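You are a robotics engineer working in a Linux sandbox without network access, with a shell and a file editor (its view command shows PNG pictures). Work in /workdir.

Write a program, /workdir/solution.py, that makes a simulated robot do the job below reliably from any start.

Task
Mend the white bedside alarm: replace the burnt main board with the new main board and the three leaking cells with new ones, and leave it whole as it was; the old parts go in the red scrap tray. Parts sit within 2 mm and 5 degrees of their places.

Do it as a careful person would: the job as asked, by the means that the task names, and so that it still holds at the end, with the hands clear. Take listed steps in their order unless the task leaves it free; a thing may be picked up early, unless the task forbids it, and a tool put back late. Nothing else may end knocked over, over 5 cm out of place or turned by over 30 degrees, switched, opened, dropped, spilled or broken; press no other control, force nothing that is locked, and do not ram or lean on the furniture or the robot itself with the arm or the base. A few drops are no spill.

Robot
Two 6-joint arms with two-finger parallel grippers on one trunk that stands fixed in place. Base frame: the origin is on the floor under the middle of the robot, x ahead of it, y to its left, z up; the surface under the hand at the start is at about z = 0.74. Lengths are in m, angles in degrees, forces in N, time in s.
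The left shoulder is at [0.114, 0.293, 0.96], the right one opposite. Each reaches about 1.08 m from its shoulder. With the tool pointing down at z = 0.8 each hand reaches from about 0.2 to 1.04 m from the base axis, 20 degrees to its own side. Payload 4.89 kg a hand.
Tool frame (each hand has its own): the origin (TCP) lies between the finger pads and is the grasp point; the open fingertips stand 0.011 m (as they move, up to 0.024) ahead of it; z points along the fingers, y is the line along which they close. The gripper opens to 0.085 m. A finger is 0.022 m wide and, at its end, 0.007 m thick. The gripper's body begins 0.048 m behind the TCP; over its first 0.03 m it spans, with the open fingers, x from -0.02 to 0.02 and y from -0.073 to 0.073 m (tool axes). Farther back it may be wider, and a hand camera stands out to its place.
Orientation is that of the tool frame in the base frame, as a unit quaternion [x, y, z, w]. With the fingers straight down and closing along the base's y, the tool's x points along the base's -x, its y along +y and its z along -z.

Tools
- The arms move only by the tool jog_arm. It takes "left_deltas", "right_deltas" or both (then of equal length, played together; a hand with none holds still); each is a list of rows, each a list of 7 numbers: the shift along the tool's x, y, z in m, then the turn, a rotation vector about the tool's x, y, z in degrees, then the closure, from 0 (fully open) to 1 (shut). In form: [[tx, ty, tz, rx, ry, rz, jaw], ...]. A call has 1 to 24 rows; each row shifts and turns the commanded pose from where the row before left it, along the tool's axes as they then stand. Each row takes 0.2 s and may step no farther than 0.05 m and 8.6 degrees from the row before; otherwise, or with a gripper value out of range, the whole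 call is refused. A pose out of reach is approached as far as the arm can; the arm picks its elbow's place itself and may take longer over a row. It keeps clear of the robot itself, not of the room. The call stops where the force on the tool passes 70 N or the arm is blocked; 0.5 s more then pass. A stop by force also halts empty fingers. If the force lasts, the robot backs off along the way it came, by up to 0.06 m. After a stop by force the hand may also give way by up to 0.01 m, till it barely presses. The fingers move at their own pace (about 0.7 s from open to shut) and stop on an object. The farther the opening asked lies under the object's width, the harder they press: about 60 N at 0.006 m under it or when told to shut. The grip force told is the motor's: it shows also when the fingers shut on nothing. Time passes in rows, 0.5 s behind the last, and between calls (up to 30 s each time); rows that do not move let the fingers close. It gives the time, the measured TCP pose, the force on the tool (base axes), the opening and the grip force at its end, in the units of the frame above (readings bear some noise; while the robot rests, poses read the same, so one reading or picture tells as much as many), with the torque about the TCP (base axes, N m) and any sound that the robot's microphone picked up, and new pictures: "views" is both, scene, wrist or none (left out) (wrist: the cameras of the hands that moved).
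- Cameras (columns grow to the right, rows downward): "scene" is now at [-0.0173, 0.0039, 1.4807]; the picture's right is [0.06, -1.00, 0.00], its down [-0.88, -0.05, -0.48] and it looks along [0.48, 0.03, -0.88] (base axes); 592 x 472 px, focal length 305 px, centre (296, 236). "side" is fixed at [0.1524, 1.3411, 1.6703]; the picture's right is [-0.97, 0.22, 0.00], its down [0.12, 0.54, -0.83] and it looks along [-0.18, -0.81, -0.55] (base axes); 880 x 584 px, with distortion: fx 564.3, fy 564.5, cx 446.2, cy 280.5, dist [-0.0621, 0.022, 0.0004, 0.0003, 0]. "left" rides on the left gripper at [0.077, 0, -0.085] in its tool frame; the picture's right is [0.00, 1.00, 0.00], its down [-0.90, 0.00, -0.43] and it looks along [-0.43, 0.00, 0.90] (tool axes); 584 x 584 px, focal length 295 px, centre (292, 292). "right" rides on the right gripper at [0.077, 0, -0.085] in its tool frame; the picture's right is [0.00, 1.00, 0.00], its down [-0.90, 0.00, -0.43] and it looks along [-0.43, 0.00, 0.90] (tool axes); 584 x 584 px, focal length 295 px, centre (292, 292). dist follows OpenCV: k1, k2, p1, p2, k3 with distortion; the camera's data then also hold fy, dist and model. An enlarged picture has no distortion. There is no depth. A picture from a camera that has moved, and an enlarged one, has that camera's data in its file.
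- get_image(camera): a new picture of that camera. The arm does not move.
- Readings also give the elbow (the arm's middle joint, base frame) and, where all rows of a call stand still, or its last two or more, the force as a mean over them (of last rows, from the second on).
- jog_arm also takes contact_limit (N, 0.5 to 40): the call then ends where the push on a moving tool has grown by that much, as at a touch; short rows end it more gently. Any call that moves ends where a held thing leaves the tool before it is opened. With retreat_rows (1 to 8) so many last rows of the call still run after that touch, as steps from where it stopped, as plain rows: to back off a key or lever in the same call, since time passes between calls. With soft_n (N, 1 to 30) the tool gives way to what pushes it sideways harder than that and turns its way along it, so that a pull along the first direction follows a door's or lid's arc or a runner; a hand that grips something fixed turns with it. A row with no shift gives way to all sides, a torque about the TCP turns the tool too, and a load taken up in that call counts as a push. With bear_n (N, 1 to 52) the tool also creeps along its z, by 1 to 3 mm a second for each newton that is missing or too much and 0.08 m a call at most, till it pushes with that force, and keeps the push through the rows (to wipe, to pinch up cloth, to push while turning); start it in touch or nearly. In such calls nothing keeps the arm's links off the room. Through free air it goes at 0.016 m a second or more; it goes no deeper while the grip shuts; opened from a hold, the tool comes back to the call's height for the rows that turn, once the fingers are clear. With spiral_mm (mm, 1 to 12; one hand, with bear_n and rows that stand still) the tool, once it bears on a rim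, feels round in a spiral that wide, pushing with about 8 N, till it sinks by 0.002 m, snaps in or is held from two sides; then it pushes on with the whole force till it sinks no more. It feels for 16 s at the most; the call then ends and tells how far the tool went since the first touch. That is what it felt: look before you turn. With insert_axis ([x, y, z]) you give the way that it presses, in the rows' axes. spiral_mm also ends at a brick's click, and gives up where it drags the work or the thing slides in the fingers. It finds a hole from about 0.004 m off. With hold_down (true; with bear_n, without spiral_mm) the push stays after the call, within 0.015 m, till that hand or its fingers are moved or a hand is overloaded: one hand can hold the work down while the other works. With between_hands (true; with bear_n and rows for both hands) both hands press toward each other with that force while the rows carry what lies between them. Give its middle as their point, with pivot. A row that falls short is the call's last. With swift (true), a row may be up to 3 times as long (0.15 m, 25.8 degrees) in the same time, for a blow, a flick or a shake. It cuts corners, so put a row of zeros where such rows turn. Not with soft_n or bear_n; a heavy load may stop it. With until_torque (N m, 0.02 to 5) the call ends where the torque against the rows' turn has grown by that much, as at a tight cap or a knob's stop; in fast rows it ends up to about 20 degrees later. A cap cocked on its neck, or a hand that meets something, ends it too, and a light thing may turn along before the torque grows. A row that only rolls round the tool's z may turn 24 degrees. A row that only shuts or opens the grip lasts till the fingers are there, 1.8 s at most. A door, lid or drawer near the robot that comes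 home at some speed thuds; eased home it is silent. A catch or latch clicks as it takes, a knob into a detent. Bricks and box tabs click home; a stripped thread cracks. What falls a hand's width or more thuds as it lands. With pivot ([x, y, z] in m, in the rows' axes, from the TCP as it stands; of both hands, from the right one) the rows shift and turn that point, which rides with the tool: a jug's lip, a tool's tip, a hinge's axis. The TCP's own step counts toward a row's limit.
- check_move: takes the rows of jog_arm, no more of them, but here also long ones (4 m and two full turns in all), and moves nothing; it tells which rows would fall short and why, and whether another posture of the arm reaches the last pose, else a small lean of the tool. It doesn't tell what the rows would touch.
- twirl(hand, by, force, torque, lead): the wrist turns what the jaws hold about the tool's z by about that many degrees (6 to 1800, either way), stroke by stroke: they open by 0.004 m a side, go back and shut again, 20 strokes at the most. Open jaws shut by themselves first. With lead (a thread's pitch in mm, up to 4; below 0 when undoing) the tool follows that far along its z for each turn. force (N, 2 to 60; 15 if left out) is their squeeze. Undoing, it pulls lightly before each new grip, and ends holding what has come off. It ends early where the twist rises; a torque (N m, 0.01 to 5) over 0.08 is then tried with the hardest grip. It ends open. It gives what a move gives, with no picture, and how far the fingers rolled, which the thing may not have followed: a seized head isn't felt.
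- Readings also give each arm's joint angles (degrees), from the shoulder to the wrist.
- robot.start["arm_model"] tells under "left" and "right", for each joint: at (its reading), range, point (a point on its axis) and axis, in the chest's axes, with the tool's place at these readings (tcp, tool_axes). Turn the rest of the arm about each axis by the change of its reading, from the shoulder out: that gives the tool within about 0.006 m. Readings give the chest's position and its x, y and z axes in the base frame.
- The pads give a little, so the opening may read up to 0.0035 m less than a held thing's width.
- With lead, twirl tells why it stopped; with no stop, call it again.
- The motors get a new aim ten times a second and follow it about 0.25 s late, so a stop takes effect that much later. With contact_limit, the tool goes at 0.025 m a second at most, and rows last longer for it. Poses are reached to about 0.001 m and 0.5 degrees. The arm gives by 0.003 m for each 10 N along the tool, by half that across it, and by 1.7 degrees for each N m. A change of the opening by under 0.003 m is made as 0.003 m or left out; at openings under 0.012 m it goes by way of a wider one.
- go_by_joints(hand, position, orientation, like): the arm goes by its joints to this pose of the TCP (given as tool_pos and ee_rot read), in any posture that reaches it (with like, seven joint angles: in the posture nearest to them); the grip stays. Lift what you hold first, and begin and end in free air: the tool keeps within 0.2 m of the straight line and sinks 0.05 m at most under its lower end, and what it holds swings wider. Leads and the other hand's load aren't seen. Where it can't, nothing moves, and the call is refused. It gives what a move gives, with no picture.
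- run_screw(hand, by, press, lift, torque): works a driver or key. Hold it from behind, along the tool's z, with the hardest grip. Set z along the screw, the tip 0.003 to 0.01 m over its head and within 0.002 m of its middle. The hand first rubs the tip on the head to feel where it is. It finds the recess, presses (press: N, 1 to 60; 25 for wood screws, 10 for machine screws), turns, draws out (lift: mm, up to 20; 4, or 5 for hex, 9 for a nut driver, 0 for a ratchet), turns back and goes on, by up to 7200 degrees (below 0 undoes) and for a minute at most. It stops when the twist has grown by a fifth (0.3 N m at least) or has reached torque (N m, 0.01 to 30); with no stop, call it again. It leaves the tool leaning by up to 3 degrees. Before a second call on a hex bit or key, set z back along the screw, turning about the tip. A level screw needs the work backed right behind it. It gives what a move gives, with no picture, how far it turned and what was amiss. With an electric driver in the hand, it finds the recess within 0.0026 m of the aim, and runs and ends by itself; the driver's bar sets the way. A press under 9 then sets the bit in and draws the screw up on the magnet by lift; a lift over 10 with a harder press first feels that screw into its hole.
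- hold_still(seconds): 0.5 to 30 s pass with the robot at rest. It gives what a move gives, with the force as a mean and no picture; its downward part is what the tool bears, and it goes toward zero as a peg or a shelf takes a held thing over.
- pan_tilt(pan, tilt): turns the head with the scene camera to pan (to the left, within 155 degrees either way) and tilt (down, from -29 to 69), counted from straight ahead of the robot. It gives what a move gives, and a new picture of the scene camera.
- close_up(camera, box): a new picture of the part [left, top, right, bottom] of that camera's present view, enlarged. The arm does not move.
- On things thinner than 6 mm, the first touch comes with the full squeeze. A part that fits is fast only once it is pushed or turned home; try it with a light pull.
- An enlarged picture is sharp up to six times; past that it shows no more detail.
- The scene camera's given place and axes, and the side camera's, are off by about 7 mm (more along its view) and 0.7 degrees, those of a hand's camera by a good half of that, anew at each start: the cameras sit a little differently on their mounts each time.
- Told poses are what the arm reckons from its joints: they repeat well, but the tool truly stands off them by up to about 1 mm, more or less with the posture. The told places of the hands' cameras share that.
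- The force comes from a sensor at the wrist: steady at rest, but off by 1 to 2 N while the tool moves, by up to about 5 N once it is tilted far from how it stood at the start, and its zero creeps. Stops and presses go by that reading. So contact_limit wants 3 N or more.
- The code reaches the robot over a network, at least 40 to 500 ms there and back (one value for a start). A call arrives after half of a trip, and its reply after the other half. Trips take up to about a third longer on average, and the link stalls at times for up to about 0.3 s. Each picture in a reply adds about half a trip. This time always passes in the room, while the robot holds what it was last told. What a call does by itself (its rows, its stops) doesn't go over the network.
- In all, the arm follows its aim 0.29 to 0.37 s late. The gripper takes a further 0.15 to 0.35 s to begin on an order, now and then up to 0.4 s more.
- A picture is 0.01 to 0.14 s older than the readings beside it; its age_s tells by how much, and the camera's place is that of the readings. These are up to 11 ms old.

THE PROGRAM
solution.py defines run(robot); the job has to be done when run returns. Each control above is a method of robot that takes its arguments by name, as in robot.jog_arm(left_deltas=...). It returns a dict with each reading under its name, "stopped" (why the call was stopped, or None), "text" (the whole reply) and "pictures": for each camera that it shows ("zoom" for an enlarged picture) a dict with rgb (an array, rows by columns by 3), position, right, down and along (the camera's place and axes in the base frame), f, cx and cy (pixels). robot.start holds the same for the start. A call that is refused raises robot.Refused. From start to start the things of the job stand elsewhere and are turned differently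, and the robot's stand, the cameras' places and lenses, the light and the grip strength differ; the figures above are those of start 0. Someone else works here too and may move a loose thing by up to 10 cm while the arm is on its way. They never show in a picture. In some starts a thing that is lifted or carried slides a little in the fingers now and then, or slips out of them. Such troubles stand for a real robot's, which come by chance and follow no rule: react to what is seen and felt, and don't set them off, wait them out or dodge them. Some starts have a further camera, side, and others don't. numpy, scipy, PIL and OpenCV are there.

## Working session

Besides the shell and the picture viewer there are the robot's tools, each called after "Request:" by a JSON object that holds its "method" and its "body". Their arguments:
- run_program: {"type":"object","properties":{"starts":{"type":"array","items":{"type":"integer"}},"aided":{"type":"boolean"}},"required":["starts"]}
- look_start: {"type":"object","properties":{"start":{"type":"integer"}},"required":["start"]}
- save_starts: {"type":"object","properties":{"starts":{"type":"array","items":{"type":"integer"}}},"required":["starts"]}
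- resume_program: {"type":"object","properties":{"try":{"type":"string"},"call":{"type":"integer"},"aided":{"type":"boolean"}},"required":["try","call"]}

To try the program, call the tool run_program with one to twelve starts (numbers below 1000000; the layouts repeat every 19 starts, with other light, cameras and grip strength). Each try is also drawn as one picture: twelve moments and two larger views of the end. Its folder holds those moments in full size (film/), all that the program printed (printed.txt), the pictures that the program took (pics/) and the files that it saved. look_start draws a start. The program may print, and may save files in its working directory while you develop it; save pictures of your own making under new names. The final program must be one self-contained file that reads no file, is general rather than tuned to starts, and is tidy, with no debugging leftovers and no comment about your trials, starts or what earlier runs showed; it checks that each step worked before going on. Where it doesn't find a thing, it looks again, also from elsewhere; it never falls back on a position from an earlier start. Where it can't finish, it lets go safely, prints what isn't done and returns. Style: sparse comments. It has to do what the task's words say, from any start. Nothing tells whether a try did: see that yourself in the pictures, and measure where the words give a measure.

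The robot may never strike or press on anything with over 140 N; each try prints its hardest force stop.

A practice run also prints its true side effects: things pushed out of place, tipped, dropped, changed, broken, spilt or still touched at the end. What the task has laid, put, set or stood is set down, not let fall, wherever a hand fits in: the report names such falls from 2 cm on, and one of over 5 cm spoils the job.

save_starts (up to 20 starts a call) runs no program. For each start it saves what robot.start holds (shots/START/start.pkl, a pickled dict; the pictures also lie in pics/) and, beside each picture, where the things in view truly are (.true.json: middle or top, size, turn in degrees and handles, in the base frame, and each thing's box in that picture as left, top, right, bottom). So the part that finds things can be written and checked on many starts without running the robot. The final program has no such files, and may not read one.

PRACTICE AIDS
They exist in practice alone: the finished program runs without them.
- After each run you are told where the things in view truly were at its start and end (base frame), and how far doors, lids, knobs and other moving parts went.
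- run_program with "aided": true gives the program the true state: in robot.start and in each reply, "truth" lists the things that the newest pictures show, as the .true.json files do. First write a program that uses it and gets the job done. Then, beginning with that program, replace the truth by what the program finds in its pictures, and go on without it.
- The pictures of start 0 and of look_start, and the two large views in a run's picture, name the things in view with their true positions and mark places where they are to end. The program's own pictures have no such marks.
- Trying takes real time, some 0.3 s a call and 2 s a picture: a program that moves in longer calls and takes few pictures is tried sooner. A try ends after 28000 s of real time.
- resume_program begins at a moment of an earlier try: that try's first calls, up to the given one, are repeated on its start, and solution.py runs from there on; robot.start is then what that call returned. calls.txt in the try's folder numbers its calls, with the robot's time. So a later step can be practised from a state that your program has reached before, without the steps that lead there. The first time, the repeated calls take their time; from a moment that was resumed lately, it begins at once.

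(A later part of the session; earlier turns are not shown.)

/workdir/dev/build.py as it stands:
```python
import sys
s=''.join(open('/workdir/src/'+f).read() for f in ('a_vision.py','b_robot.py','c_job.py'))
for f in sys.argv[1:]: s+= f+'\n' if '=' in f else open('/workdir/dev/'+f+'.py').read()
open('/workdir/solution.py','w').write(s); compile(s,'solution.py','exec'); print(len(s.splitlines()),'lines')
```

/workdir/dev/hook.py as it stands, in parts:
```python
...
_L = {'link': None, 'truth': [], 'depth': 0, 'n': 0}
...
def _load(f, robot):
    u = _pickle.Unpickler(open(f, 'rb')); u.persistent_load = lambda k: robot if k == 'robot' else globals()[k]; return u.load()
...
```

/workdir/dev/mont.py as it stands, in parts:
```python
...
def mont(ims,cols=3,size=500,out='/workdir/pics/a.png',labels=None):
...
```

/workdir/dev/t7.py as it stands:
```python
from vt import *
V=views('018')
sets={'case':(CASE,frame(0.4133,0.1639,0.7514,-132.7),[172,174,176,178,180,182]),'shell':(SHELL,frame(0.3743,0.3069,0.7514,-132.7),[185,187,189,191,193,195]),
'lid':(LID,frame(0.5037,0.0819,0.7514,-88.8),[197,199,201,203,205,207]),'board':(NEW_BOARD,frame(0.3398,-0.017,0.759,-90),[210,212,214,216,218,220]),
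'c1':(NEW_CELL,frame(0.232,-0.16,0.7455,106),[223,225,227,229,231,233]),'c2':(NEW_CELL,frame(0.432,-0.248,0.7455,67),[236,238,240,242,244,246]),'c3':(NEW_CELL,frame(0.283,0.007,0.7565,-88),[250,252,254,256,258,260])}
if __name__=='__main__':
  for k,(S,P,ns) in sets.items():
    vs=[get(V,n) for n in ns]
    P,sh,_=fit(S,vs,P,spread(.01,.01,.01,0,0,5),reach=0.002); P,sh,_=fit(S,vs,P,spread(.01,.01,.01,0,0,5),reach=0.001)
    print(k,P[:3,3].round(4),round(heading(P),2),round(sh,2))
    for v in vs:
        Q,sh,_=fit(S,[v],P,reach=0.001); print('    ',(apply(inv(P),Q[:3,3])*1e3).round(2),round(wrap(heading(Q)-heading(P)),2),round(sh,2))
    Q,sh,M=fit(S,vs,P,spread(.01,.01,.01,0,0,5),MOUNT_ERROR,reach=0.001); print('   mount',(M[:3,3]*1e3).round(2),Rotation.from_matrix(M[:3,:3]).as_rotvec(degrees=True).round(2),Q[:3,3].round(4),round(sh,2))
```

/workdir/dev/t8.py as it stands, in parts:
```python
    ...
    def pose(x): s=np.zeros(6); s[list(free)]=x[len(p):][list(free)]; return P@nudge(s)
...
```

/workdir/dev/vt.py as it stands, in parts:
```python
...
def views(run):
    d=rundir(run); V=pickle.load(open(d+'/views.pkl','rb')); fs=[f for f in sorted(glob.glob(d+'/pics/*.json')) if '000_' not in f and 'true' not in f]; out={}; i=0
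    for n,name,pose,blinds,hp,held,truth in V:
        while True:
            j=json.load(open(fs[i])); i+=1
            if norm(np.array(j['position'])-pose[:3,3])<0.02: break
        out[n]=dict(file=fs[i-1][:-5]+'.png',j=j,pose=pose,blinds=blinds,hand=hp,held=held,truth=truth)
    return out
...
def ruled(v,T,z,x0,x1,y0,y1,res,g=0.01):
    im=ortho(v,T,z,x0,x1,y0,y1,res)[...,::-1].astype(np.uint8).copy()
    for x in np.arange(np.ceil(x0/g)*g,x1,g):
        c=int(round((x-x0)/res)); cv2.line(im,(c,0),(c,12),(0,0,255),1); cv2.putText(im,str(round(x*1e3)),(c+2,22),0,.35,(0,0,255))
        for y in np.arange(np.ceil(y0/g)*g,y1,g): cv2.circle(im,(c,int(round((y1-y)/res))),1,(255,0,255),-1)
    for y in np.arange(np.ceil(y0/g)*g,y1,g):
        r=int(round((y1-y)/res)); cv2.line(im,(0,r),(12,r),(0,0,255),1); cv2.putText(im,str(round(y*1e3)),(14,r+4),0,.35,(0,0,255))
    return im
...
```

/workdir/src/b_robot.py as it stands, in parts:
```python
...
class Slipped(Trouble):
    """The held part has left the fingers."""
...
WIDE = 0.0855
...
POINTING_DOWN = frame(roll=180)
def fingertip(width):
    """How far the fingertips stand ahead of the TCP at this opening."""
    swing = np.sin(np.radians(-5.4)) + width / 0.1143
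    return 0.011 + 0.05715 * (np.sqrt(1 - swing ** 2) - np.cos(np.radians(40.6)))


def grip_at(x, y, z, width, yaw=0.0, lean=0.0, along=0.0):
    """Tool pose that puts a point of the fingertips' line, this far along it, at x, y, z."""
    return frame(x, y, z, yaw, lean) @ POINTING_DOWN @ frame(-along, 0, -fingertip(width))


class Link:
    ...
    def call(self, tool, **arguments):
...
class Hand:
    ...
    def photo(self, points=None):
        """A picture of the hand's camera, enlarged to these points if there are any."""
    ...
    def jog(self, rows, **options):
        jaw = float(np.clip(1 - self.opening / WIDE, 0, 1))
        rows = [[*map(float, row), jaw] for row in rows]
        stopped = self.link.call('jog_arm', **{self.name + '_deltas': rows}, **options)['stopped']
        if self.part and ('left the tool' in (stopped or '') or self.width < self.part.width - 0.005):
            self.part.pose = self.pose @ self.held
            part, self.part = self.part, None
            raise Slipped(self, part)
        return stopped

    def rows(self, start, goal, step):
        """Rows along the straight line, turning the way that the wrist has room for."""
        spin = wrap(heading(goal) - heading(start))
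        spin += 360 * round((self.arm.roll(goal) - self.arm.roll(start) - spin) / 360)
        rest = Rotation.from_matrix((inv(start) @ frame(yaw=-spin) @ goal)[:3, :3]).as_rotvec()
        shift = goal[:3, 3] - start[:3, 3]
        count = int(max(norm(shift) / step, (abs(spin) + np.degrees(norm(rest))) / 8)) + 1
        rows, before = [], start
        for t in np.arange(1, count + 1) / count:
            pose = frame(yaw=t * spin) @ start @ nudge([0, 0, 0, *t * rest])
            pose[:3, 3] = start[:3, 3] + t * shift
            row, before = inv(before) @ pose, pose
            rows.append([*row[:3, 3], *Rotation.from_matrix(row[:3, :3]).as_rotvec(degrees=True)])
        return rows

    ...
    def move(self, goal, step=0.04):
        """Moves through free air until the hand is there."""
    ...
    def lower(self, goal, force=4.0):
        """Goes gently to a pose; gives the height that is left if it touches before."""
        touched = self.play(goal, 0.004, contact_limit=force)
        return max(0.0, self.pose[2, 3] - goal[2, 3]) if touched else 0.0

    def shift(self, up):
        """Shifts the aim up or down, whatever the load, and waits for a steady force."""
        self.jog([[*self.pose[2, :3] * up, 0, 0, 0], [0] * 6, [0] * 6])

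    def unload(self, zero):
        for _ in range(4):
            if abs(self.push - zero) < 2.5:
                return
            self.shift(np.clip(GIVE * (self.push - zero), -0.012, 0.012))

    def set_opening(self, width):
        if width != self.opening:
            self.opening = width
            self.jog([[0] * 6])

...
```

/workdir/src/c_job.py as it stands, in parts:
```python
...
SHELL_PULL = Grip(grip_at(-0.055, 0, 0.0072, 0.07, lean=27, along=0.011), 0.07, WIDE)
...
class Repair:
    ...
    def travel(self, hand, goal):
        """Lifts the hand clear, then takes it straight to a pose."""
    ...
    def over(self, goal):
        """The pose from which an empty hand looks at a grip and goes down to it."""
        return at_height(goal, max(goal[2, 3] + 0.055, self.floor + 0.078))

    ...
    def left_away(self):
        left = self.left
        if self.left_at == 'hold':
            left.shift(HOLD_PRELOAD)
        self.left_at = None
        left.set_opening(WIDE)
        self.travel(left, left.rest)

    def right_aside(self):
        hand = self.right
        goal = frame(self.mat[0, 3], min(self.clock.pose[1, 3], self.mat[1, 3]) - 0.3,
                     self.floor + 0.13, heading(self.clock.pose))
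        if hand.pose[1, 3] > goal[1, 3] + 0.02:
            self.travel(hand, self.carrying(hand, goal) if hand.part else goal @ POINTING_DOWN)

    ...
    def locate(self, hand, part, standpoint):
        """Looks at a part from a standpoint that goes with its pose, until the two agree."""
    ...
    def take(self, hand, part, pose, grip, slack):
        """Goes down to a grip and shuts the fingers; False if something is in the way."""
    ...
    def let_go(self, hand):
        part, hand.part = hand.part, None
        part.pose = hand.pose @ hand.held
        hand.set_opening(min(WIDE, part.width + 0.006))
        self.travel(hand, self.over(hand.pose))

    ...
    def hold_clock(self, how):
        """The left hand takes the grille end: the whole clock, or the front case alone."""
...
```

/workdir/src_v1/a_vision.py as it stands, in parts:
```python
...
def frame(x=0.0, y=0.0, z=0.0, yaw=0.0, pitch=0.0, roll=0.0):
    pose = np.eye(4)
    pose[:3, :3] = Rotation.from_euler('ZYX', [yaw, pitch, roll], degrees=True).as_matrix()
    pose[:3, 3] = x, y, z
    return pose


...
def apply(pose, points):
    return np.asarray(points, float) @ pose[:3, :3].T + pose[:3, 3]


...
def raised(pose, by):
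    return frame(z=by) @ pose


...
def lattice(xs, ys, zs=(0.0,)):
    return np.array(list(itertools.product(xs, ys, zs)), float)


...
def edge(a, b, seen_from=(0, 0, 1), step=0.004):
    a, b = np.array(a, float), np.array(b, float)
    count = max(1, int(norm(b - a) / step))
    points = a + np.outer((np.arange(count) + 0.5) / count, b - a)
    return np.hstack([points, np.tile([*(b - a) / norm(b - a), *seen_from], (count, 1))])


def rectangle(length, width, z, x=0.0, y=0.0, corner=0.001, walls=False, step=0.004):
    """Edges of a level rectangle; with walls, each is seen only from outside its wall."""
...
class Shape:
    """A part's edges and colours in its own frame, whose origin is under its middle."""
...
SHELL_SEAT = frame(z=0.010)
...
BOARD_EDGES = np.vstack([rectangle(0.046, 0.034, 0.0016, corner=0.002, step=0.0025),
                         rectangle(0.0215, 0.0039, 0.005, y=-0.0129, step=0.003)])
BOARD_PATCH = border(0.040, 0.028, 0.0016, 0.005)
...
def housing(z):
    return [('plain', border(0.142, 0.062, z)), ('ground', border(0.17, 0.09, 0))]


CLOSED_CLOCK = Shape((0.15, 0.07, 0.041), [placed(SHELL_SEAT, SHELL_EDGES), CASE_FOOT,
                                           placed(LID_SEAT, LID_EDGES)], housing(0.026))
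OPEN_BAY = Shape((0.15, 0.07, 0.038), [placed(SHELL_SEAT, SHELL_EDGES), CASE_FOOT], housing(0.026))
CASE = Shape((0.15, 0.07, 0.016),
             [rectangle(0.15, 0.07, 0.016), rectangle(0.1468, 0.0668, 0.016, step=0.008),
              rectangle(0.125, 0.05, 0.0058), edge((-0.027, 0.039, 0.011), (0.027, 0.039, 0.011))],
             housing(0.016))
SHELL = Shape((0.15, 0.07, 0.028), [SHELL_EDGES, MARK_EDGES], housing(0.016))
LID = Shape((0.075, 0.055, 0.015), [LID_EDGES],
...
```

View /workdir/pics/a.png

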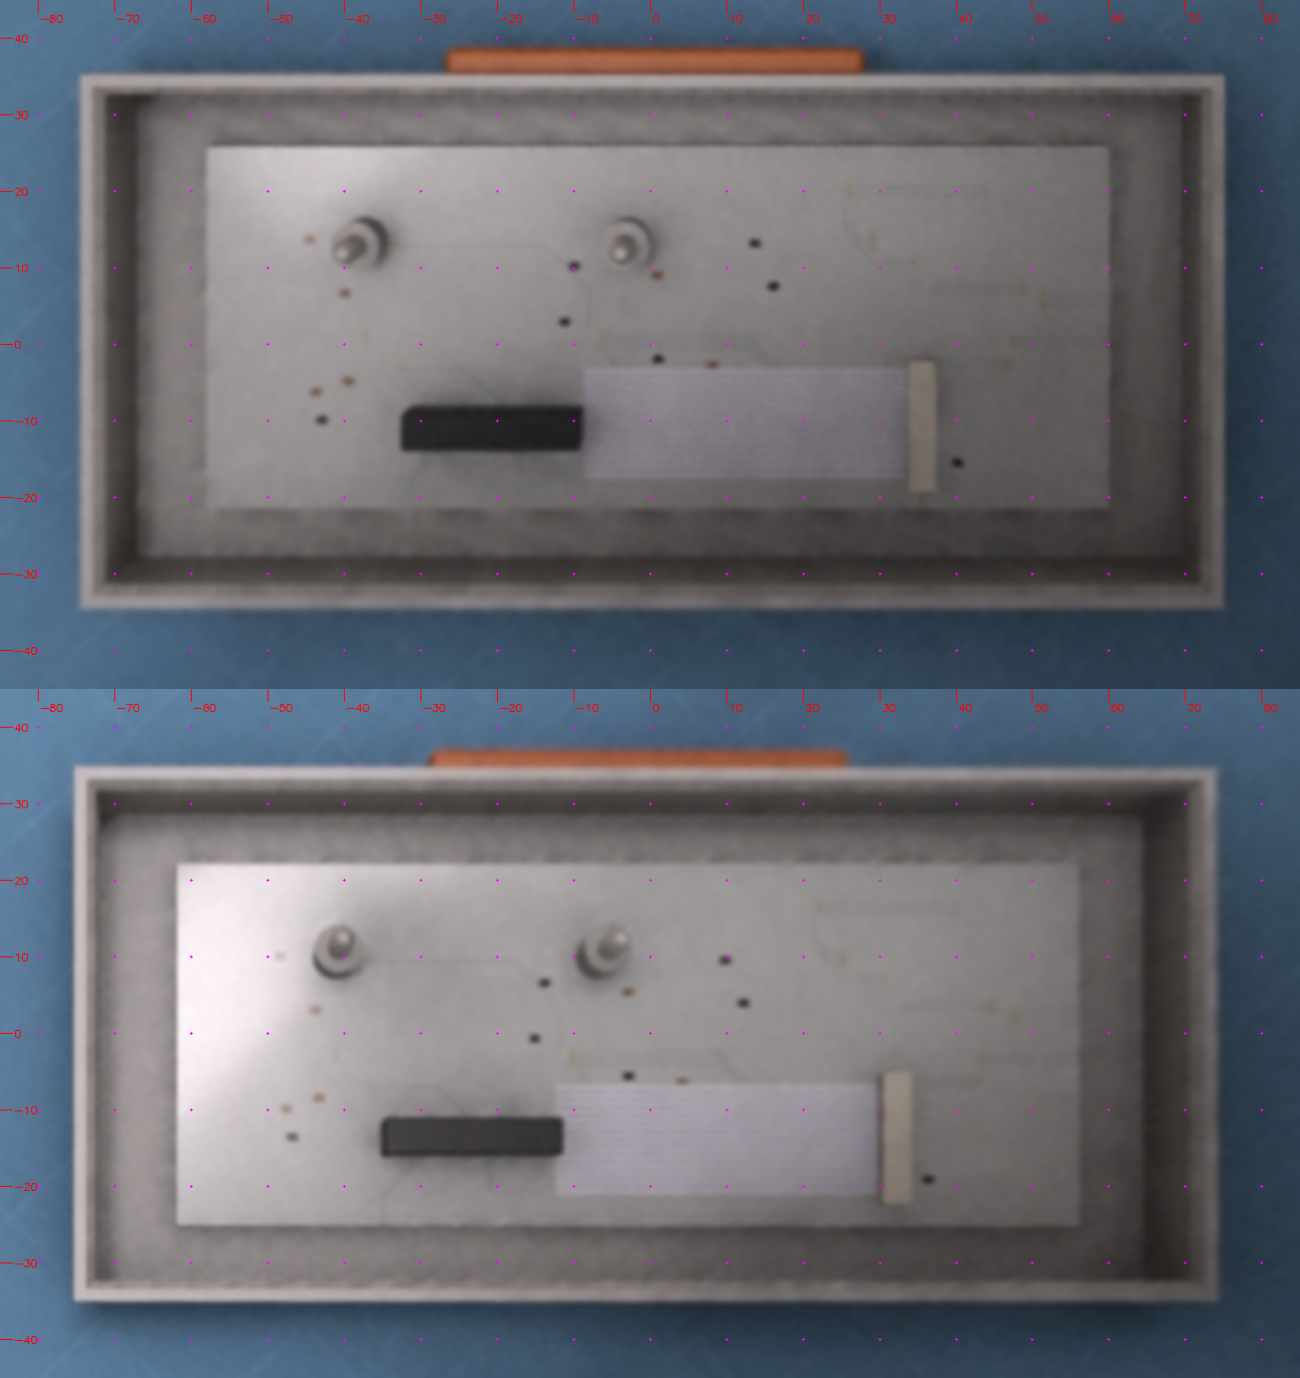

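```bash
cd /workdir/dev && cat > t9.py <<'E'
from t8 import *
W=views('017')
ims=[]
def wall(v,P,side,z0=-0.004,z1=0.03):
    # side: yaw of outward normal
    d=0.075 if side in(0,180) else 0.035; h=0.04 if side in (0,180) else 0.08
    T=P@frame(yaw=side)@frame(d)@frame(yaw=90)@frame(roll=90)
    return ruled(v,T,0,-min(h,0.04),min(h,0.04),z0,z1,0.00012,0.005)
for VV,n,S,P in ((W,44,CLOSED_CLOCK,frame(0.4105,0.1592,0.7514,-133.6)),(W,18,CLOSED_CLOCK,frame(0.4110,0.1594,0.7514,-133.7)),(W,16,CLOSED_CLOCK,frame(0.4110,0.1594,0.7514,-133.7)),(W,22,CLOSED_CLOCK,frame(0.4110,0.1594,0.7514,-133.7)),
   *[(V,n,CASE,frame(0.413,0.1635,0.7514,-132.78)) for n in sets['case'][2]],*[(V,n,SHELL,frame(0.3742,0.3066,0.7514,-132.74)) for n in sets['shell'][2]]):
    v=get(VV,n); e=apply(inv(P),v.pose[:3,3]); print(n,e.round(3))
    for side,o in ((0,e[0]-.075),(180,-e[0]-.075),(90,e[1]-.035),(-90,-e[1]-.035)):
        if o/e[2]>0.17: ims.append((wall(v,P,side),f'{n} {side}'))
mont([i for i,_ in ims],2,667,labels=[l for _,l in ims])
E
python3 t9.py
```

```text
44 [-0.103  0.     0.193]
18 [0.026 0.065 0.305]
16 [0.011 0.049 0.225]
22 [ 0.013 -0.042  0.227]
172 [0.017 0.045 0.202]
174 [0.021 0.059 0.213]
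176 [ 0.082 -0.062  0.203]
178 [ 0.014 -0.047  0.203]
180 [-0.058 -0.033  0.203]
182 [-0.021 -0.001  0.183]
185 [0.007 0.047 0.202]
187 [0.008 0.06  0.214]
189 [ 0.088 -0.047  0.203]
191 [ 0.019 -0.045  0.203]
193 [-0.052 -0.042  0.202]
195 [-0.024 -0.004  0.183]Traceback (most recent call last):
  File "/workdir/dev/t9.py", line 14, in <module>
    mont([i for i,_ in ims],2,667,labels=[l for _,l in ims])
    ~~~~^^^^^^^^^^^^^^^^^^^^^^^^^^^^^^^^^^^^^^^^^^^^^^^^^^^^
  File "/workdir/dev/mont.py", line 9, in mont
    H=max(i.shape[0] for i in o); W=max(i.shape[1] for i in o)
ValueError: max() iterable argument is empty
```

View /workdir/pics/a.png

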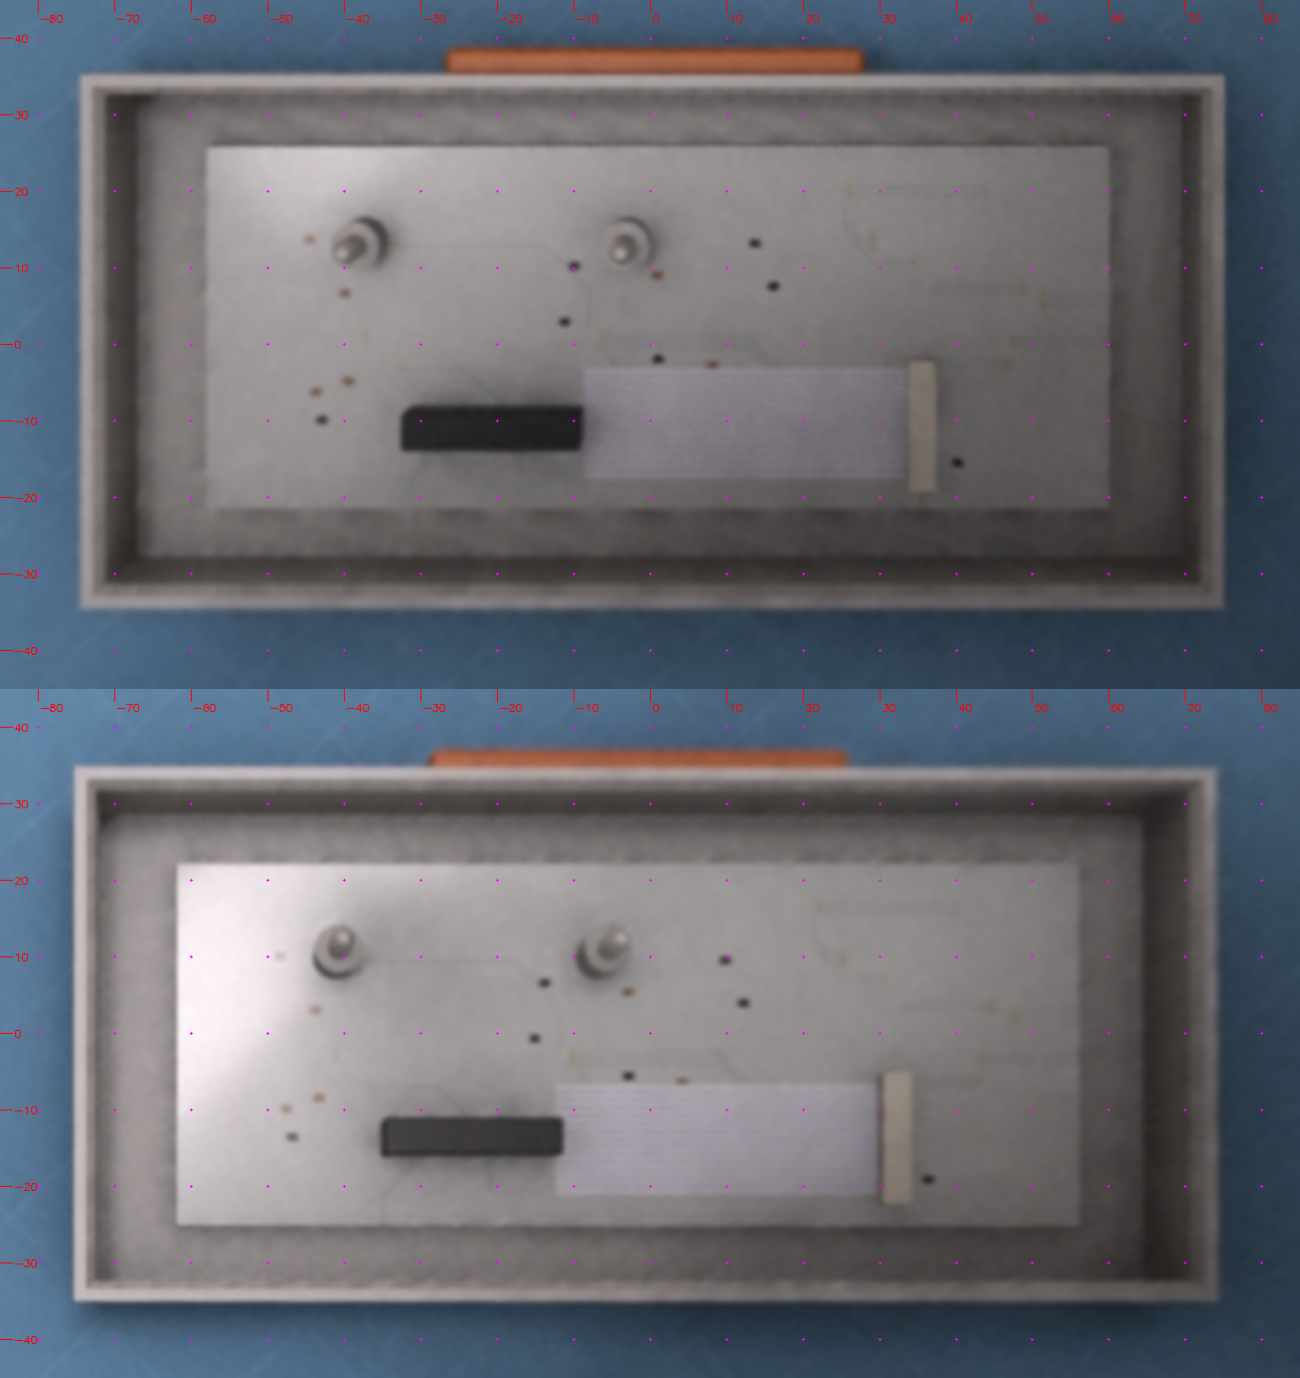

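```bash
cd /workdir && cat > dev/x3.py <<'E'

def run(robot):
    r, k0, _L['n'] = _load('/workdir/runs/017_start1/ck07.pkl', robot); _L['link'] = r.link; r.link.last = robot.start
    r.left_away(); h = r.right; h.set_opening(0.016)
    C = frame(0.413, 0.1635, r.floor, -132.78); S = frame(0.3742, 0.3066, r.floor, -132.74)
    for name, P, z in (('rim end', C @ frame(0.078), 0.016), ('rim side', C @ frame(0.05, 0.035), 0.016), ('mat', C @ frame(0.11), 0), ('display', C @ frame(0.015, 0.008), 0.006), ('shell top', S @ frame(0.064), 0.016), ('shell top2', S @ frame(-0.05), 0.016), ('lid', r.lid.pose, 0.015)):
        g = P @ grip_at(0, 0, z, 0.016); r.travel(h, r.over(g)); h.move(raised(g, 0.008)); print(name, 'height', round((h.lower(raised(g, -0.006)) - 0.006 + z) * 1e3, 2))
    r.travel(h, r.over(h.pose)); h.set_opening(WIDE)
    for P in (C, S):
        g = P @ frame(0.12, 0, 0.05, 0, 35) @ POINTING_DOWN
        r.travel(h, raised(g, 0.06)); h.move(g); h.photo(apply(P, lattice([0.0, 0.09], [-0.045, 0.045], [0, 0.03]))); print(_L['n'])
    _pickle.dump(_VIEWS, open('views.pkl', 'wb'))
E
python3 dev/build.py hook x3
```

```text
1461 lines
```

Request:
{"method": "resume_program", "body": {"try": "runs/017_start1", "call": 165}}

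```text
start 1: the program ran to its end; ended at 411 s after 42 calls; force stops 0; side effects: none; picture: runs/019_start1/film.png
truly, at the start (base frame, m): clock front case middle [0.413, 0.158, 0.759], turned -134.0 degrees; new main board middle [0.34, -0.017, 0.764], turned -90.0 degrees; clock back shell middle [0.411, 0.159, 0.775], turned -134.0 degrees; new cell middle [0.283, 0.007, 0.756], turned 2.0 degrees; new cell middle [0.232, -0.16, 0.745], turned -164.0 degrees; new cell middle [0.432, -0.248, 0.745], turned 157.0 degrees; battery bay lid middle [0.402, 0.149, 0.785], turned -134.0 degrees; red scrap tray top [0.49, -0.082, 0.755], turned -90.0 degrees; scrap tray middle [0.49, -0.082, 0.764], turned -90.0 degrees; teal t-shirt middle [0.594, 0.637, 0.776], its own corners (two of the hem, then the upper outer ends) [[0.539, 0.592, 0.741], [0.576, 0.708, 0.741], [0.517, 0.637, 0.744], [0.618, 0.557, 0.741]], the middle of its top edge [0.553, 0.557, 0.762], 14% lying open; leaflet middle [0.783, 0.143, 0.873], turned -95.0 degrees; project board middle [0.415, 0.123, 0.75], turned -90.0 degrees; folded grey t-shirt middle [0.664, -0.441, 0.769], turned -89.0 degrees; folded grey t-shirt middle [0.681, -0.436, 0.749], turned -91.0 degrees; banana plug middle [0.454, 0.748, 0.746], turned 180.0 degrees
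truly, at the end (base frame, m): clock front case middle [0.415, 0.162, 0.759], turned -133.0 degrees; new main board middle [0.34, -0.017, 0.764], turned -90.0 degrees; clock back shell middle [0.375, 0.306, 0.765], turned -133.0 degrees; new cell middle [0.283, 0.007, 0.756], turned 2.0 degrees; new cell middle [0.232, -0.16, 0.745], turned -164.0 degrees; battery bay lid middle [0.503, 0.082, 0.758], turned -89.0 degrees; burnt main board middle [0.491, -0.13, 0.76], turned 179.0 degrees; leaking cell middle [0.49, -0.083, 0.76], turned -90.0 degrees; leaking cell middle [0.49, -0.041, 0.76], turned 90.0 degrees; leaking cell middle [0.489, -0.026, 0.76], turned -90.0 degrees; red scrap tray top [0.49, -0.082, 0.755], turned -90.0 degrees; project board middle [0.415, 0.123, 0.75], turned -90.0 degrees; teal t-shirt middle [0.594, 0.637, 0.776], its own corners (two of the hem, then the upper outer ends) [[0.539, 0.592, 0.741], [0.576, 0.708, 0.741], [0.517, 0.637, 0.744], [0.618, 0.557, 0.741]], the middle of its top edge [0.553, 0.557, 0.762], 14% lying open; banana plug middle [0.336, 0.748, 0.746], turned -180.0 degrees; scrap tray middle [0.49, -0.082, 0.764], turned -90.0 degrees; banana plug middle [0.294, 0.748, 0.746], turned 180.0 degrees
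 166  344.1  = shift 8.0 z0.7790 F[2.5, -0.4, 0.3]
 173  358.6   !  stopped in row 4 (right hand): TOUCH
 173  358.6  = lower gap 3.8 side [ 0.7 -0.4] right (0.3607 0.1059 0.7899 y-132.6 p0.4) F[0.6, 0.7, 1.0] w0.0157
rim end height 13.8
 177  365.1  = lower gap 0.0 side [0.5 0.1] right (0.4052 0.1031 0.7866 y-132.6 p0.3) F[0.2, 0.6, 0.5] w0.0157
rim side height 10.0
 181  370.8   !  stopped in row 4 (right hand): TOUCH
 181  370.8  = lower gap 5.7 side [ 0.2 -0.1] right (0.3385 0.0827 0.7758 y-132.6 p0.1) F[0.7, 0.8, 0.8] w0.0157
mat height -0.3
 185  377.0   !  stopped in row 4 (right hand): TOUCH
 185  377.0  = lower gap 5.5 side [-0.2 -0.2] right (0.4085 0.1469 0.7816 y-132.5 p-0.0) F[0.3, 0.9, 1.3] w0.0157
display height 5.5
 189  384.0   !  stopped in row 4 (right hand): TOUCH
 189  384.0  = lower gap 6.1 side [ 0.1 -0.2] right (0.3309 0.2594 0.7922 y-133.1 p-0.0) F[0.6, 0.5, 1.4] w0.0157
shell top height 16.1
 193  389.9   !  stopped in row 4 (right hand): TOUCH
 193  389.9  = lower gap 6.4 side [0.3 0.1] right (0.4084 0.3434 0.7925 y-132.5 p0.1) F[0.3, 0.4, 1.6] w0.0157
shell top2 height 16.4
 197  396.6   !  stopped in row 4 (right hand): TOUCH
 197  396.6  = lower gap 5.9 side [-0.3  0. ] right (0.5034 0.0819 0.7910 y-88.9 p-0.3) F[0.4, 0.5, 0.9] w0.0157
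lid height 14.9
203
207
```

```bash
cd /workdir/dev && cat > t9.py <<'E'
from t8 import *
W=views('019')
def wall(v,P,side,z0=-0.004,z1=0.022):
    T=P@frame(yaw=side)@frame(0.075)@frame(yaw=90)@frame(roll=90)
    return ruled(v,T,0,-0.042,0.042,z0,z1,0.00012,0.005)
a,b=get(W,203),get(W,207)
mont([wall(a,frame(0.413,0.1635,0.7514,-132.78),0),wall(b,frame(0.3742,0.3066,0.7514,-132.74),0),a.raw[150:-150,:,::-1],b.raw[150:-150,:,::-1]],2,700)
E
python3 t9.py
```

```text
(no output)
```

View /workdir/pics/a.png

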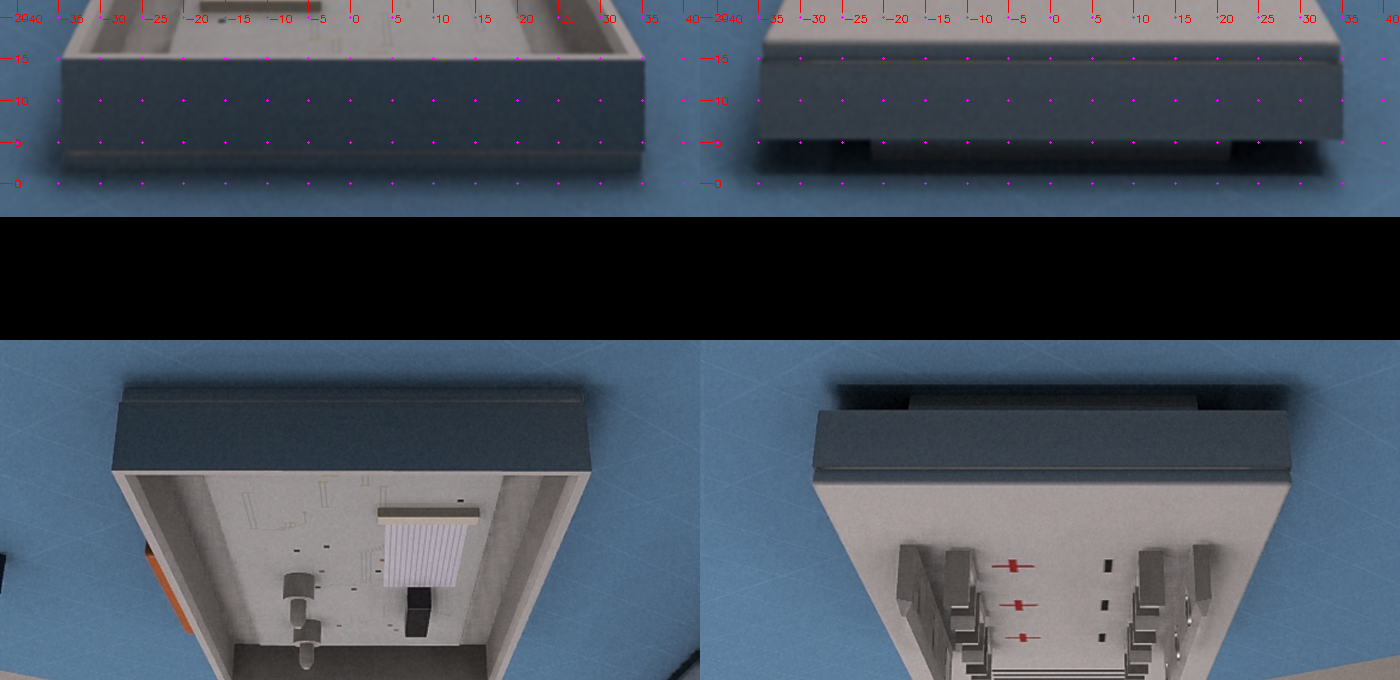

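```bash
cd /workdir && python3 - <<'E'
s=open('src/a_vision.py').read()
a=s.index('CASE = Shape('); b=s.index('SHELL = Shape(')
s=s[:a]+'''CASE = Shape((0.15, 0.07, 0.016),
             [rectangle(0.1503, 0.0702, 0.014), rectangle(0.147, 0.0669, 0.014, step=0.008),
              rectangle(0.124, 0.0498, 0.0056), edge((-0.027, 0.039, 0.010), (0.027, 0.039, 0.010))],
             housing(0.014))
'''+s[b:]
s=s.replace("rectangle(0.0215, 0.0039, 0.005, y=-0.0129, step=0.003)","rectangle(0.022, 0.004, 0.004, y=-0.013, step=0.003)")
open('src/a_vision.py','w').write(s)
E
cat > dev/x4.py <<'E'

def run(robot):
    global PINCH
    r, k0, _L['n'] = _load('/workdir/runs/017_start1/ck05.pkl', robot); _L['link'] = r.link; r.link.last = robot.start
    h = r.right; out = []
    for lap in (1.0, 1.7, 2.4, 3.2, 5.0, 0.4):
        PINCH = grip_at(-0.075 + lap / 1e3, 0, 0.0097, 0.07, yaw=180, lean=24, along=-0.011)
        r.left_away(); r.hold_clock('pinch'); h.set_opening(WIDE)
        r.locate(h, r.clock, lambda pose: r.over(pose @ SHELL_SEAT @ SHELL_PULL.pose))
        corner = apply(inv(r.clock.pose) @ r.left.pose, [0.011 * s for s in (1,)] + [0, fingertip(0.07)]), apply(inv(r.clock.pose) @ r.left.pose, [-0.011, 0, fingertip(0.07)])
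        r.shell.pose = r.clock.pose @ SHELL_SEAT
        r.take(h, r.shell, r.shell.pose @ SHELL_PULL.pose, SHELL_PULL, 0.002)
        zero, start = h.push, h.pose; r.link.heard = ''; F = []
        for i in range(14):
            h.shift(0.003); F.append((round(zero - h.push), round((h.pose - start)[2, 3] * 1e3)))
            if 'pop' in r.link.heard or zero - h.push > 55 or r.left.width < 0.066: break
        out.append((lap, (np.array(corner)[:, [0, 2]] * 1e3).round(1).tolist(), r.link.heard, r.left.width, F))
        h.unload(zero); h.lower(start); r.let_go(h); r.right_aside(); r.left_away()
        h.set_opening(0.016); g = r.clock.pose @ grip_at(0.002, 0, 0.026, 0.016, yaw=-90); r.travel(h, r.over(g)); h.lower(raised(g, -0.003)); r.link.heard = ''
        for i in range(5):
            h.shift(-0.003)
            if 'snap' in r.link.heard: break
        out.append(r.link.heard); h.unload(0); r.travel(h, r.over(g))
    print('\n' * 60)
    for o in out: print(o)
E
python3 dev/build.py hook x4
```

```text
1474 lines
```

Request:
{"method": "resume_program", "body": {"try": "runs/017_start1", "call": 114}}

```text
start 1: the program crashed; ended at 509 s after 141 calls; force stops 0; side effects: none; picture: runs/020_start1/film.png
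truly, at the start (base frame, m): clock front case middle [0.413, 0.158, 0.759], turned -134.0 degrees; new main board middle [0.34, -0.017, 0.764], turned -90.0 degrees; clock back shell middle [0.411, 0.159, 0.775], turned -134.0 degrees; new cell middle [0.283, 0.007, 0.756], turned 2.0 degrees; new cell middle [0.232, -0.16, 0.745], turned -164.0 degrees; new cell middle [0.432, -0.248, 0.745], turned 157.0 degrees; battery bay lid middle [0.402, 0.149, 0.785], turned -134.0 degrees; red scrap tray top [0.49, -0.082, 0.755], turned -90.0 degrees; scrap tray middle [0.49, -0.082, 0.764], turned -90.0 degrees; teal t-shirt middle [0.594, 0.637, 0.776], its own corners (two of the hem, then the upper outer ends) [[0.539, 0.592, 0.741], [0.576, 0.708, 0.741], [0.517, 0.637, 0.744], [0.618, 0.557, 0.741]], the middle of its top edge [0.553, 0.557, 0.762], 14% lying open; leaflet middle [0.783, 0.143, 0.873], turned -95.0 degrees; project board middle [0.415, 0.123, 0.75], turned -90.0 degrees; folded grey t-shirt middle [0.664, -0.441, 0.769], turned -89.0 degrees; folded grey t-shirt middle [0.681, -0.436, 0.749], turned -91.0 degrees; banana plug middle [0.454, 0.748, 0.746], turned 180.0 degrees
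truly, at the end (base frame, m): clock front case middle [0.413, 0.161, 0.759], turned -133.0 degrees; new main board middle [0.34, -0.017, 0.764], turned -90.0 degrees; clock back shell middle [0.412, 0.161, 0.776], turned -133.0 degrees; new cell middle [0.283, 0.007, 0.756], turned 2.0 degrees; new cell middle [0.232, -0.16, 0.745], turned -164.0 degrees; new cell middle [0.432, -0.248, 0.745], turned 157.0 degrees; battery bay lid middle [0.503, 0.082, 0.758], turned -89.0 degrees; leaking cell middle [0.49, -0.083, 0.76], turned -90.0 degrees; leaking cell middle [0.49, -0.047, 0.76], turned -90.0 degrees; leaking cell middle [0.489, -0.026, 0.76], turned -90.0 degrees; red scrap tray top [0.49, -0.082, 0.755], turned -90.0 degrees; project board middle [0.415, 0.123, 0.75], turned -90.0 degrees; scrap tray middle [0.49, -0.082, 0.764], turned -90.0 degrees; teal t-shirt middle [0.594, 0.637, 0.776], its own corners (two of the hem, then the upper outer ends) [[0.539, 0.592, 0.741], [0.576, 0.708, 0.741], [0.517, 0.637, 0.744], [0.618, 0.557, 0.741]], the middle of its top edge [0.553, 0.557, 0.762], 14% lying open; banana plug middle [0.416, 0.748, 0.746], turned 180.0 degrees; banana plug middle [0.454, 0.748, 0.746], turned 180.0 degrees
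3 -0.1 -0.3] 0.36
 220  445.8  = squeeze True right (0.4518 0.2051 0.7895 y-133.7 p27.2) F[-2.2, 0.2, 1.1] w0.0699
 221  447.3  = shift 3.0 z0.7905 F[-1.2, -0.8, -3.3]
 222  448.8  = shift 3.0 z0.7920 F[-0.5, 0.0, -9.0]
 223  450.2  = shift 3.0 z0.7977 F[-0.3, -1.0, -0.4]
 224  451.7  = shift 3.0 z0.8008 F[-0.9, -1.0, -0.6]
 225  453.1  = shift 3.0 z0.8038 F[-0.8, -1.0, -0.8]
 226  454.6  = shift 3.0 z0.8069 F[-0.7, -1.0, -0.9]
 227  456.1  = shift 3.0 z0.8097 F[-1.1, -1.0, -0.5]
 228  457.5  = shift 3.0 z0.8128 F[-1.1, -0.9, -0.8]
 229  459.0  = shift 3.0 z0.8163 F[-0.9, -1.3, -0.7]
 230  460.5  = shift 3.0 z0.8193 F[-0.8, -1.3, -1.0]
 231  462.0  = shift 3.0 z0.8225 F[-0.7, -1.1, -1.2]
 232  463.5  = shift 3.0 z0.8253 F[-0.8, -1.1, -0.9]
 233  465.0  = shift 3.0 z0.8281 F[-1.0, -0.9, -1.1]
 234  466.4  = shift 3.0 z0.8311 F[-1.0, -0.9, -1.0]
 235  469.5  = lower gap 0.0 side [ 0.1 -0.7] right (0.4519 0.2044 0.7904 y-133.8 p27.3) F[-0.9, -0.5, 1.0] w0.0699
 245  493.8   !  stopped in row 15 (right hand): TOUCH
 245  493.8  = lower gap 4.1 side [0.3 0. ] right (0.4118 0.1620 0.8032 y136.6 p0.1) F[0.1, 0.6, 1.4] w0.0165
 246  495.2  = shift -3.0 z0.8030 F[-0.6, -0.2, 6.6]
 247  496.7  = shift -3.0 z0.8028 F[-1.1, 0.8, 13.4]
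 248  498.2  = shift -3.0 z0.8027 F[-0.4, -0.2, 19.5]
 249  499.7  = shift -3.0 z0.8025 F[-1.1, -1.3, 24.0]
 250  501.7  = shift -3.0 z0.8024 F[-2.2, -3.1, 30.9]
 251  503.2  = shift 9.3 z0.8028 F[0.4, 0.8, 11.9]
 252  504.7  = shift 3.6 z0.8031 F[0.9, 1.2, 5.4]
 253  506.2  = shift 1.6 z0.8032 F[0.7, 2.2, 3.2]
 254  507.6  = shift 1.0 z0.8033 F[0.4, 0.9, 1.0]
 255  508.7  !  stopped in row 2 (right hand): the held thing left the tool
Traceback (most recent call last):
  File "solution.py", line 1472, in run
    out.append(r.link.heard); h.unload(0); r.travel(h, r.over(g))
                                           ~~~~~~~~^^^^^^^^^^^^^^
  File "solution.py", line 758, in travel
    hand.move(raised(hand.pose, short), 0.015)
    ~~~~~~~~~^^^^^^^^^^^^^^^^^^^^^^^^^^^^^^^^^
  File "solution.py", line 629, in move
    raise Trouble(f'the {self.name} hand was stopped: {stopped}')
<run_path>.Trouble: the right hand was stopped: stopped in row 2 (right hand): the held thing left the tool; the commanded pose is now the measured one
```

```bash
cd /workdir && grep -v '^$' runs/020_start1/printed.txt | grep -v 'search\|spot\|hold_clock' | cut -c1-130 | awk '$1<224' | grep -v 'shift 3.0.*, -[01]\.[0-9]\]'; tail -5 runs/020_start1/calls.txt
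```

```text
 115  236.8  = shift 8.0 z0.7802 F[2.3, -0.6, 0.3]
 121  250.5    fit OPEN_BAY (0.4111 0.1607 0.7514 y-133.0 p-0.0) 1.00 
 123  257.0   = lower gap 0.0 side [-0.3  0.2] left (0.4727 0.2273 0.7721 y47.1 p24.0) F[0.4, -0.5, 1.0] w0.0853
 123  257.0   = settle off [-0.3  0.2  0.4] 0.16
 124  258.7   = squeeze True left (0.4728 0.2275 0.7725 y47.1 p24.0) F[0.7, -0.3, 1.5] w0.0699
 127  264.5   fit OPEN_BAY (0.4113 0.1626 0.7514 y-132.9 p-0.0) 1.00 
 129  270.4  = lower gap 0.0 side [-0.1 -0.1] right (0.4503 0.2045 0.7882 y-132.7 p27.2) F[-0.6, -1.4, -0.3] w0.0853
 129  270.4  = settle off [-0.1 -0.1 -0.1] 0.43
 130  272.0  = squeeze True right (0.4504 0.2044 0.7886 y-132.8 p27.3) F[-0.5, -1.7, 1.1] w0.0699
 131  273.4  = shift 3.0 z0.7900 F[0.5, -1.4, -5.4]
 132  274.9  = shift 3.0 z0.7914 F[0.2, -2.0, -9.0]
 133  276.4  = shift 3.0 z0.7932 F[0.9, -2.1, -15.0]
 134  277.8  = shift 3.0 z0.7945 F[2.3, -2.1, -18.3]
 135  279.3   ! ['heard: pop'] 
 136  281.0  = lower gap 0.0 side [ 0.2 -0.2] right (0.4506 0.2042 0.7897 y-132.7 p27.2) F[-0.3, -1.0, 1.7] w0.0699
 146  305.8   !  stopped in row 15 (right hand): TOUCH
 146  305.8  = lower gap 4.1 side [1.1 0.1] right (0.4111 0.1613 0.8032 y137.3 p0.0) F[0.8, 0.5, 1.4] w0.0157
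 147  307.4  = shift -3.0 z0.8030 F[0.3, -0.6, 6.8]
 148  308.8  = shift -3.0 z0.8029 F[1.3, 0.3, 13.1]
 149  310.3  = shift -3.0 z0.8027 F[-1.6, -0.8, 19.7]
 150  311.7  = shift -3.0 z0.8023 F[-0.8, -1.8, 24.1]
 151  313.2  = shift -3.0 z0.8020 F[-1.7, -3.4, 30.6]
 152  314.7  = shift 9.2 z0.8025 F[0.7, 0.2, 12.1]
 153  316.2  = shift 3.6 z0.8028 F[1.1, 0.7, 5.6]
 154  317.6  = shift 1.7 z0.8029 F[0.7, 0.1, 3.4]
 155  319.2  = shift 1.0 z0.8030 F[0.6, 0.4, 1.0]
 160  329.1    fit OPEN_BAY (0.4100 0.1606 0.7514 y-132.9 p-0.0) 0.64 
 162  335.4   = lower gap 0.0 side [-0.4 -0.1] left (0.4709 0.2265 0.7721 y47.1 p23.8) F[1.0, -0.1, 0.9] w0.0853
 162  335.4   = settle off [-0.4 -0.1  0.4] 0.37
 163  337.4   = squeeze True left (0.4708 0.2267 0.7724 y47.6 p23.7) F[0.2, 0.8, 2.2] w0.0699
 166  342.4   fit OPEN_BAY (0.4123 0.1634 0.7514 y-132.9 p-0.0) 0.75 
 168  348.1  = lower gap 0.0 side [0.2 0.1] right (0.4516 0.2054 0.7877 y-132.9 p26.7) F[-1.1, -1.1, 0.2] w0.0853
 168  348.1  = settle off [ 0.2  0.1 -0.6] 0.36
 169  349.8  = squeeze True right (0.4516 0.2054 0.7879 y-133.0 p26.6) F[-1.1, -0.9, 0.5] w0.0699
 184  373.8   !  stopped in row 11 (right hand): TOUCH
 184  373.8  = lower gap 0.5 side [0.5 0.3] right (0.4521 0.2057 0.7884 y-133.0 p26.8) F[-1.6, -0.9, 0.0] w0.0699
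 194  398.7   !  stopped in row 15 (right hand): TOUCH
 194  398.7  = lower gap 4.0 side [0.9 0.3] right (0.4119 0.1622 0.8031 y136.9 p-0.0) F[0.3, 0.5, 1.7] w0.0157
 195  400.4  = shift -3.0 z0.8029 F[-0.2, -0.1, 6.9]
 196  401.9  = shift -3.0 z0.8027 F[-1.0, 0.7, 13.2]
 197  403.4  = shift -3.0 z0.8025 F[-0.5, -0.4, 19.5]
 198  404.9  = shift -3.0 z0.8024 F[-0.9, -1.4, 24.0]
 199  406.3  = shift -3.0 z0.8022 F[-1.8, -2.6, 30.4]
 200  407.8  = shift 9.1 z0.8027 F[0.5, 0.6, 12.0]
 201  409.2  = shift 3.6 z0.8030 F[0.8, 0.9, 5.7]
 202  410.7  = shift 1.7 z0.8030 F[0.2, 0.5, 3.1]
 203  412.3  = shift 0.9 z0.8030 F[0.2, 0.6, 1.1]
 208  422.3    fit OPEN_BAY (0.4099 0.1611 0.7514 y-133.1 p-0.0) 0.71 
 210  428.8   = lower gap 0.0 side [-1.1  0.5] left (0.4699 0.2268 0.7720 y47.1 p24.3) F[1.1, 0.4, 1.3] w0.0853
 213  432.1   = settle off [-0.1 -0.6  0.2] 0.31
 214  433.6   = squeeze True left (0.4710 0.2267 0.7721 y47.1 p24.3) F[0.5, 1.0, 2.6] w0.0699
 217  438.3   fit OPEN_BAY (0.4129 0.1634 0.7514 y-133.3 p-0.0) 0.71 
 219  444.2  = lower gap 0.0 side [-0.3 -0.1] right (0.4519 0.2051 0.7880 y-133.6 p26.8) F[-0.9, -0.9, 0.3] w0.0847
 219  444.2  = settle off [-0.3 -0.1 -0.3] 0.36
 220  445.8  = squeeze True right (0.4518 0.2051 0.7895 y-133.7 p27.2) F[-2.2, 0.2, 1.1] w0.0699
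 221  447.3  = shift 3.0 z0.7905 F[-1.2, -0.8, -3.3]
 222  448.8  = shift 3.0 z0.7920 F[-0.5, 0.0, -9.0]
251 503.2 s jog_arm
252 504.7 s jog_arm
253 506.2 s jog_arm
254 507.6 s jog_arm
255 508.7 s jog_arm
```

```bash
cd /workdir && python3 - <<'E'
s=open('src/b_robot.py').read()
old=s[s.index("        if self.part and ('left the tool'"):s.index("    def rows(self")]
s=s.replace(old,'''        if stopped and 'left the tool' in stopped:
            self.link.call('hold_still', seconds=0.6)
            stopped = None
        if self.part and self.width < self.part.width - 0.005:
            self.part.pose = self.pose @ self.held
            part, self.part = self.part, None
            raise Slipped(self, part)
        return stopped

''')
open('src/b_robot.py','w').write(s)
s=open('dev/x4.py').read()
s=s.replace("(1.0, 1.7, 2.4, 3.2, 5.0, 0.4)","(1.7, 2.4, 3.2, 5.0, 0.4)").replace("for i in range(5):","for i in range(10):").replace("if 'snap' in r.link.heard: break","if 'snap' in r.link.heard or h.push > 55: break").replace("out.append(r.link.heard)","out.append((r.link.heard, h.push))")
s=s.replace("h.set_opening(0.016); g = r.clock.pose @ grip_at(0.002, 0, 0.026, 0.016, yaw=-90)","h.set_opening(0); g = r.clock.pose @ grip_at(0.002, 0, 0.026, 0.016)")
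open('dev/x4.py','w').write(s)
E
python3 dev/build.py hook x4
```

```text
1477 lines
```

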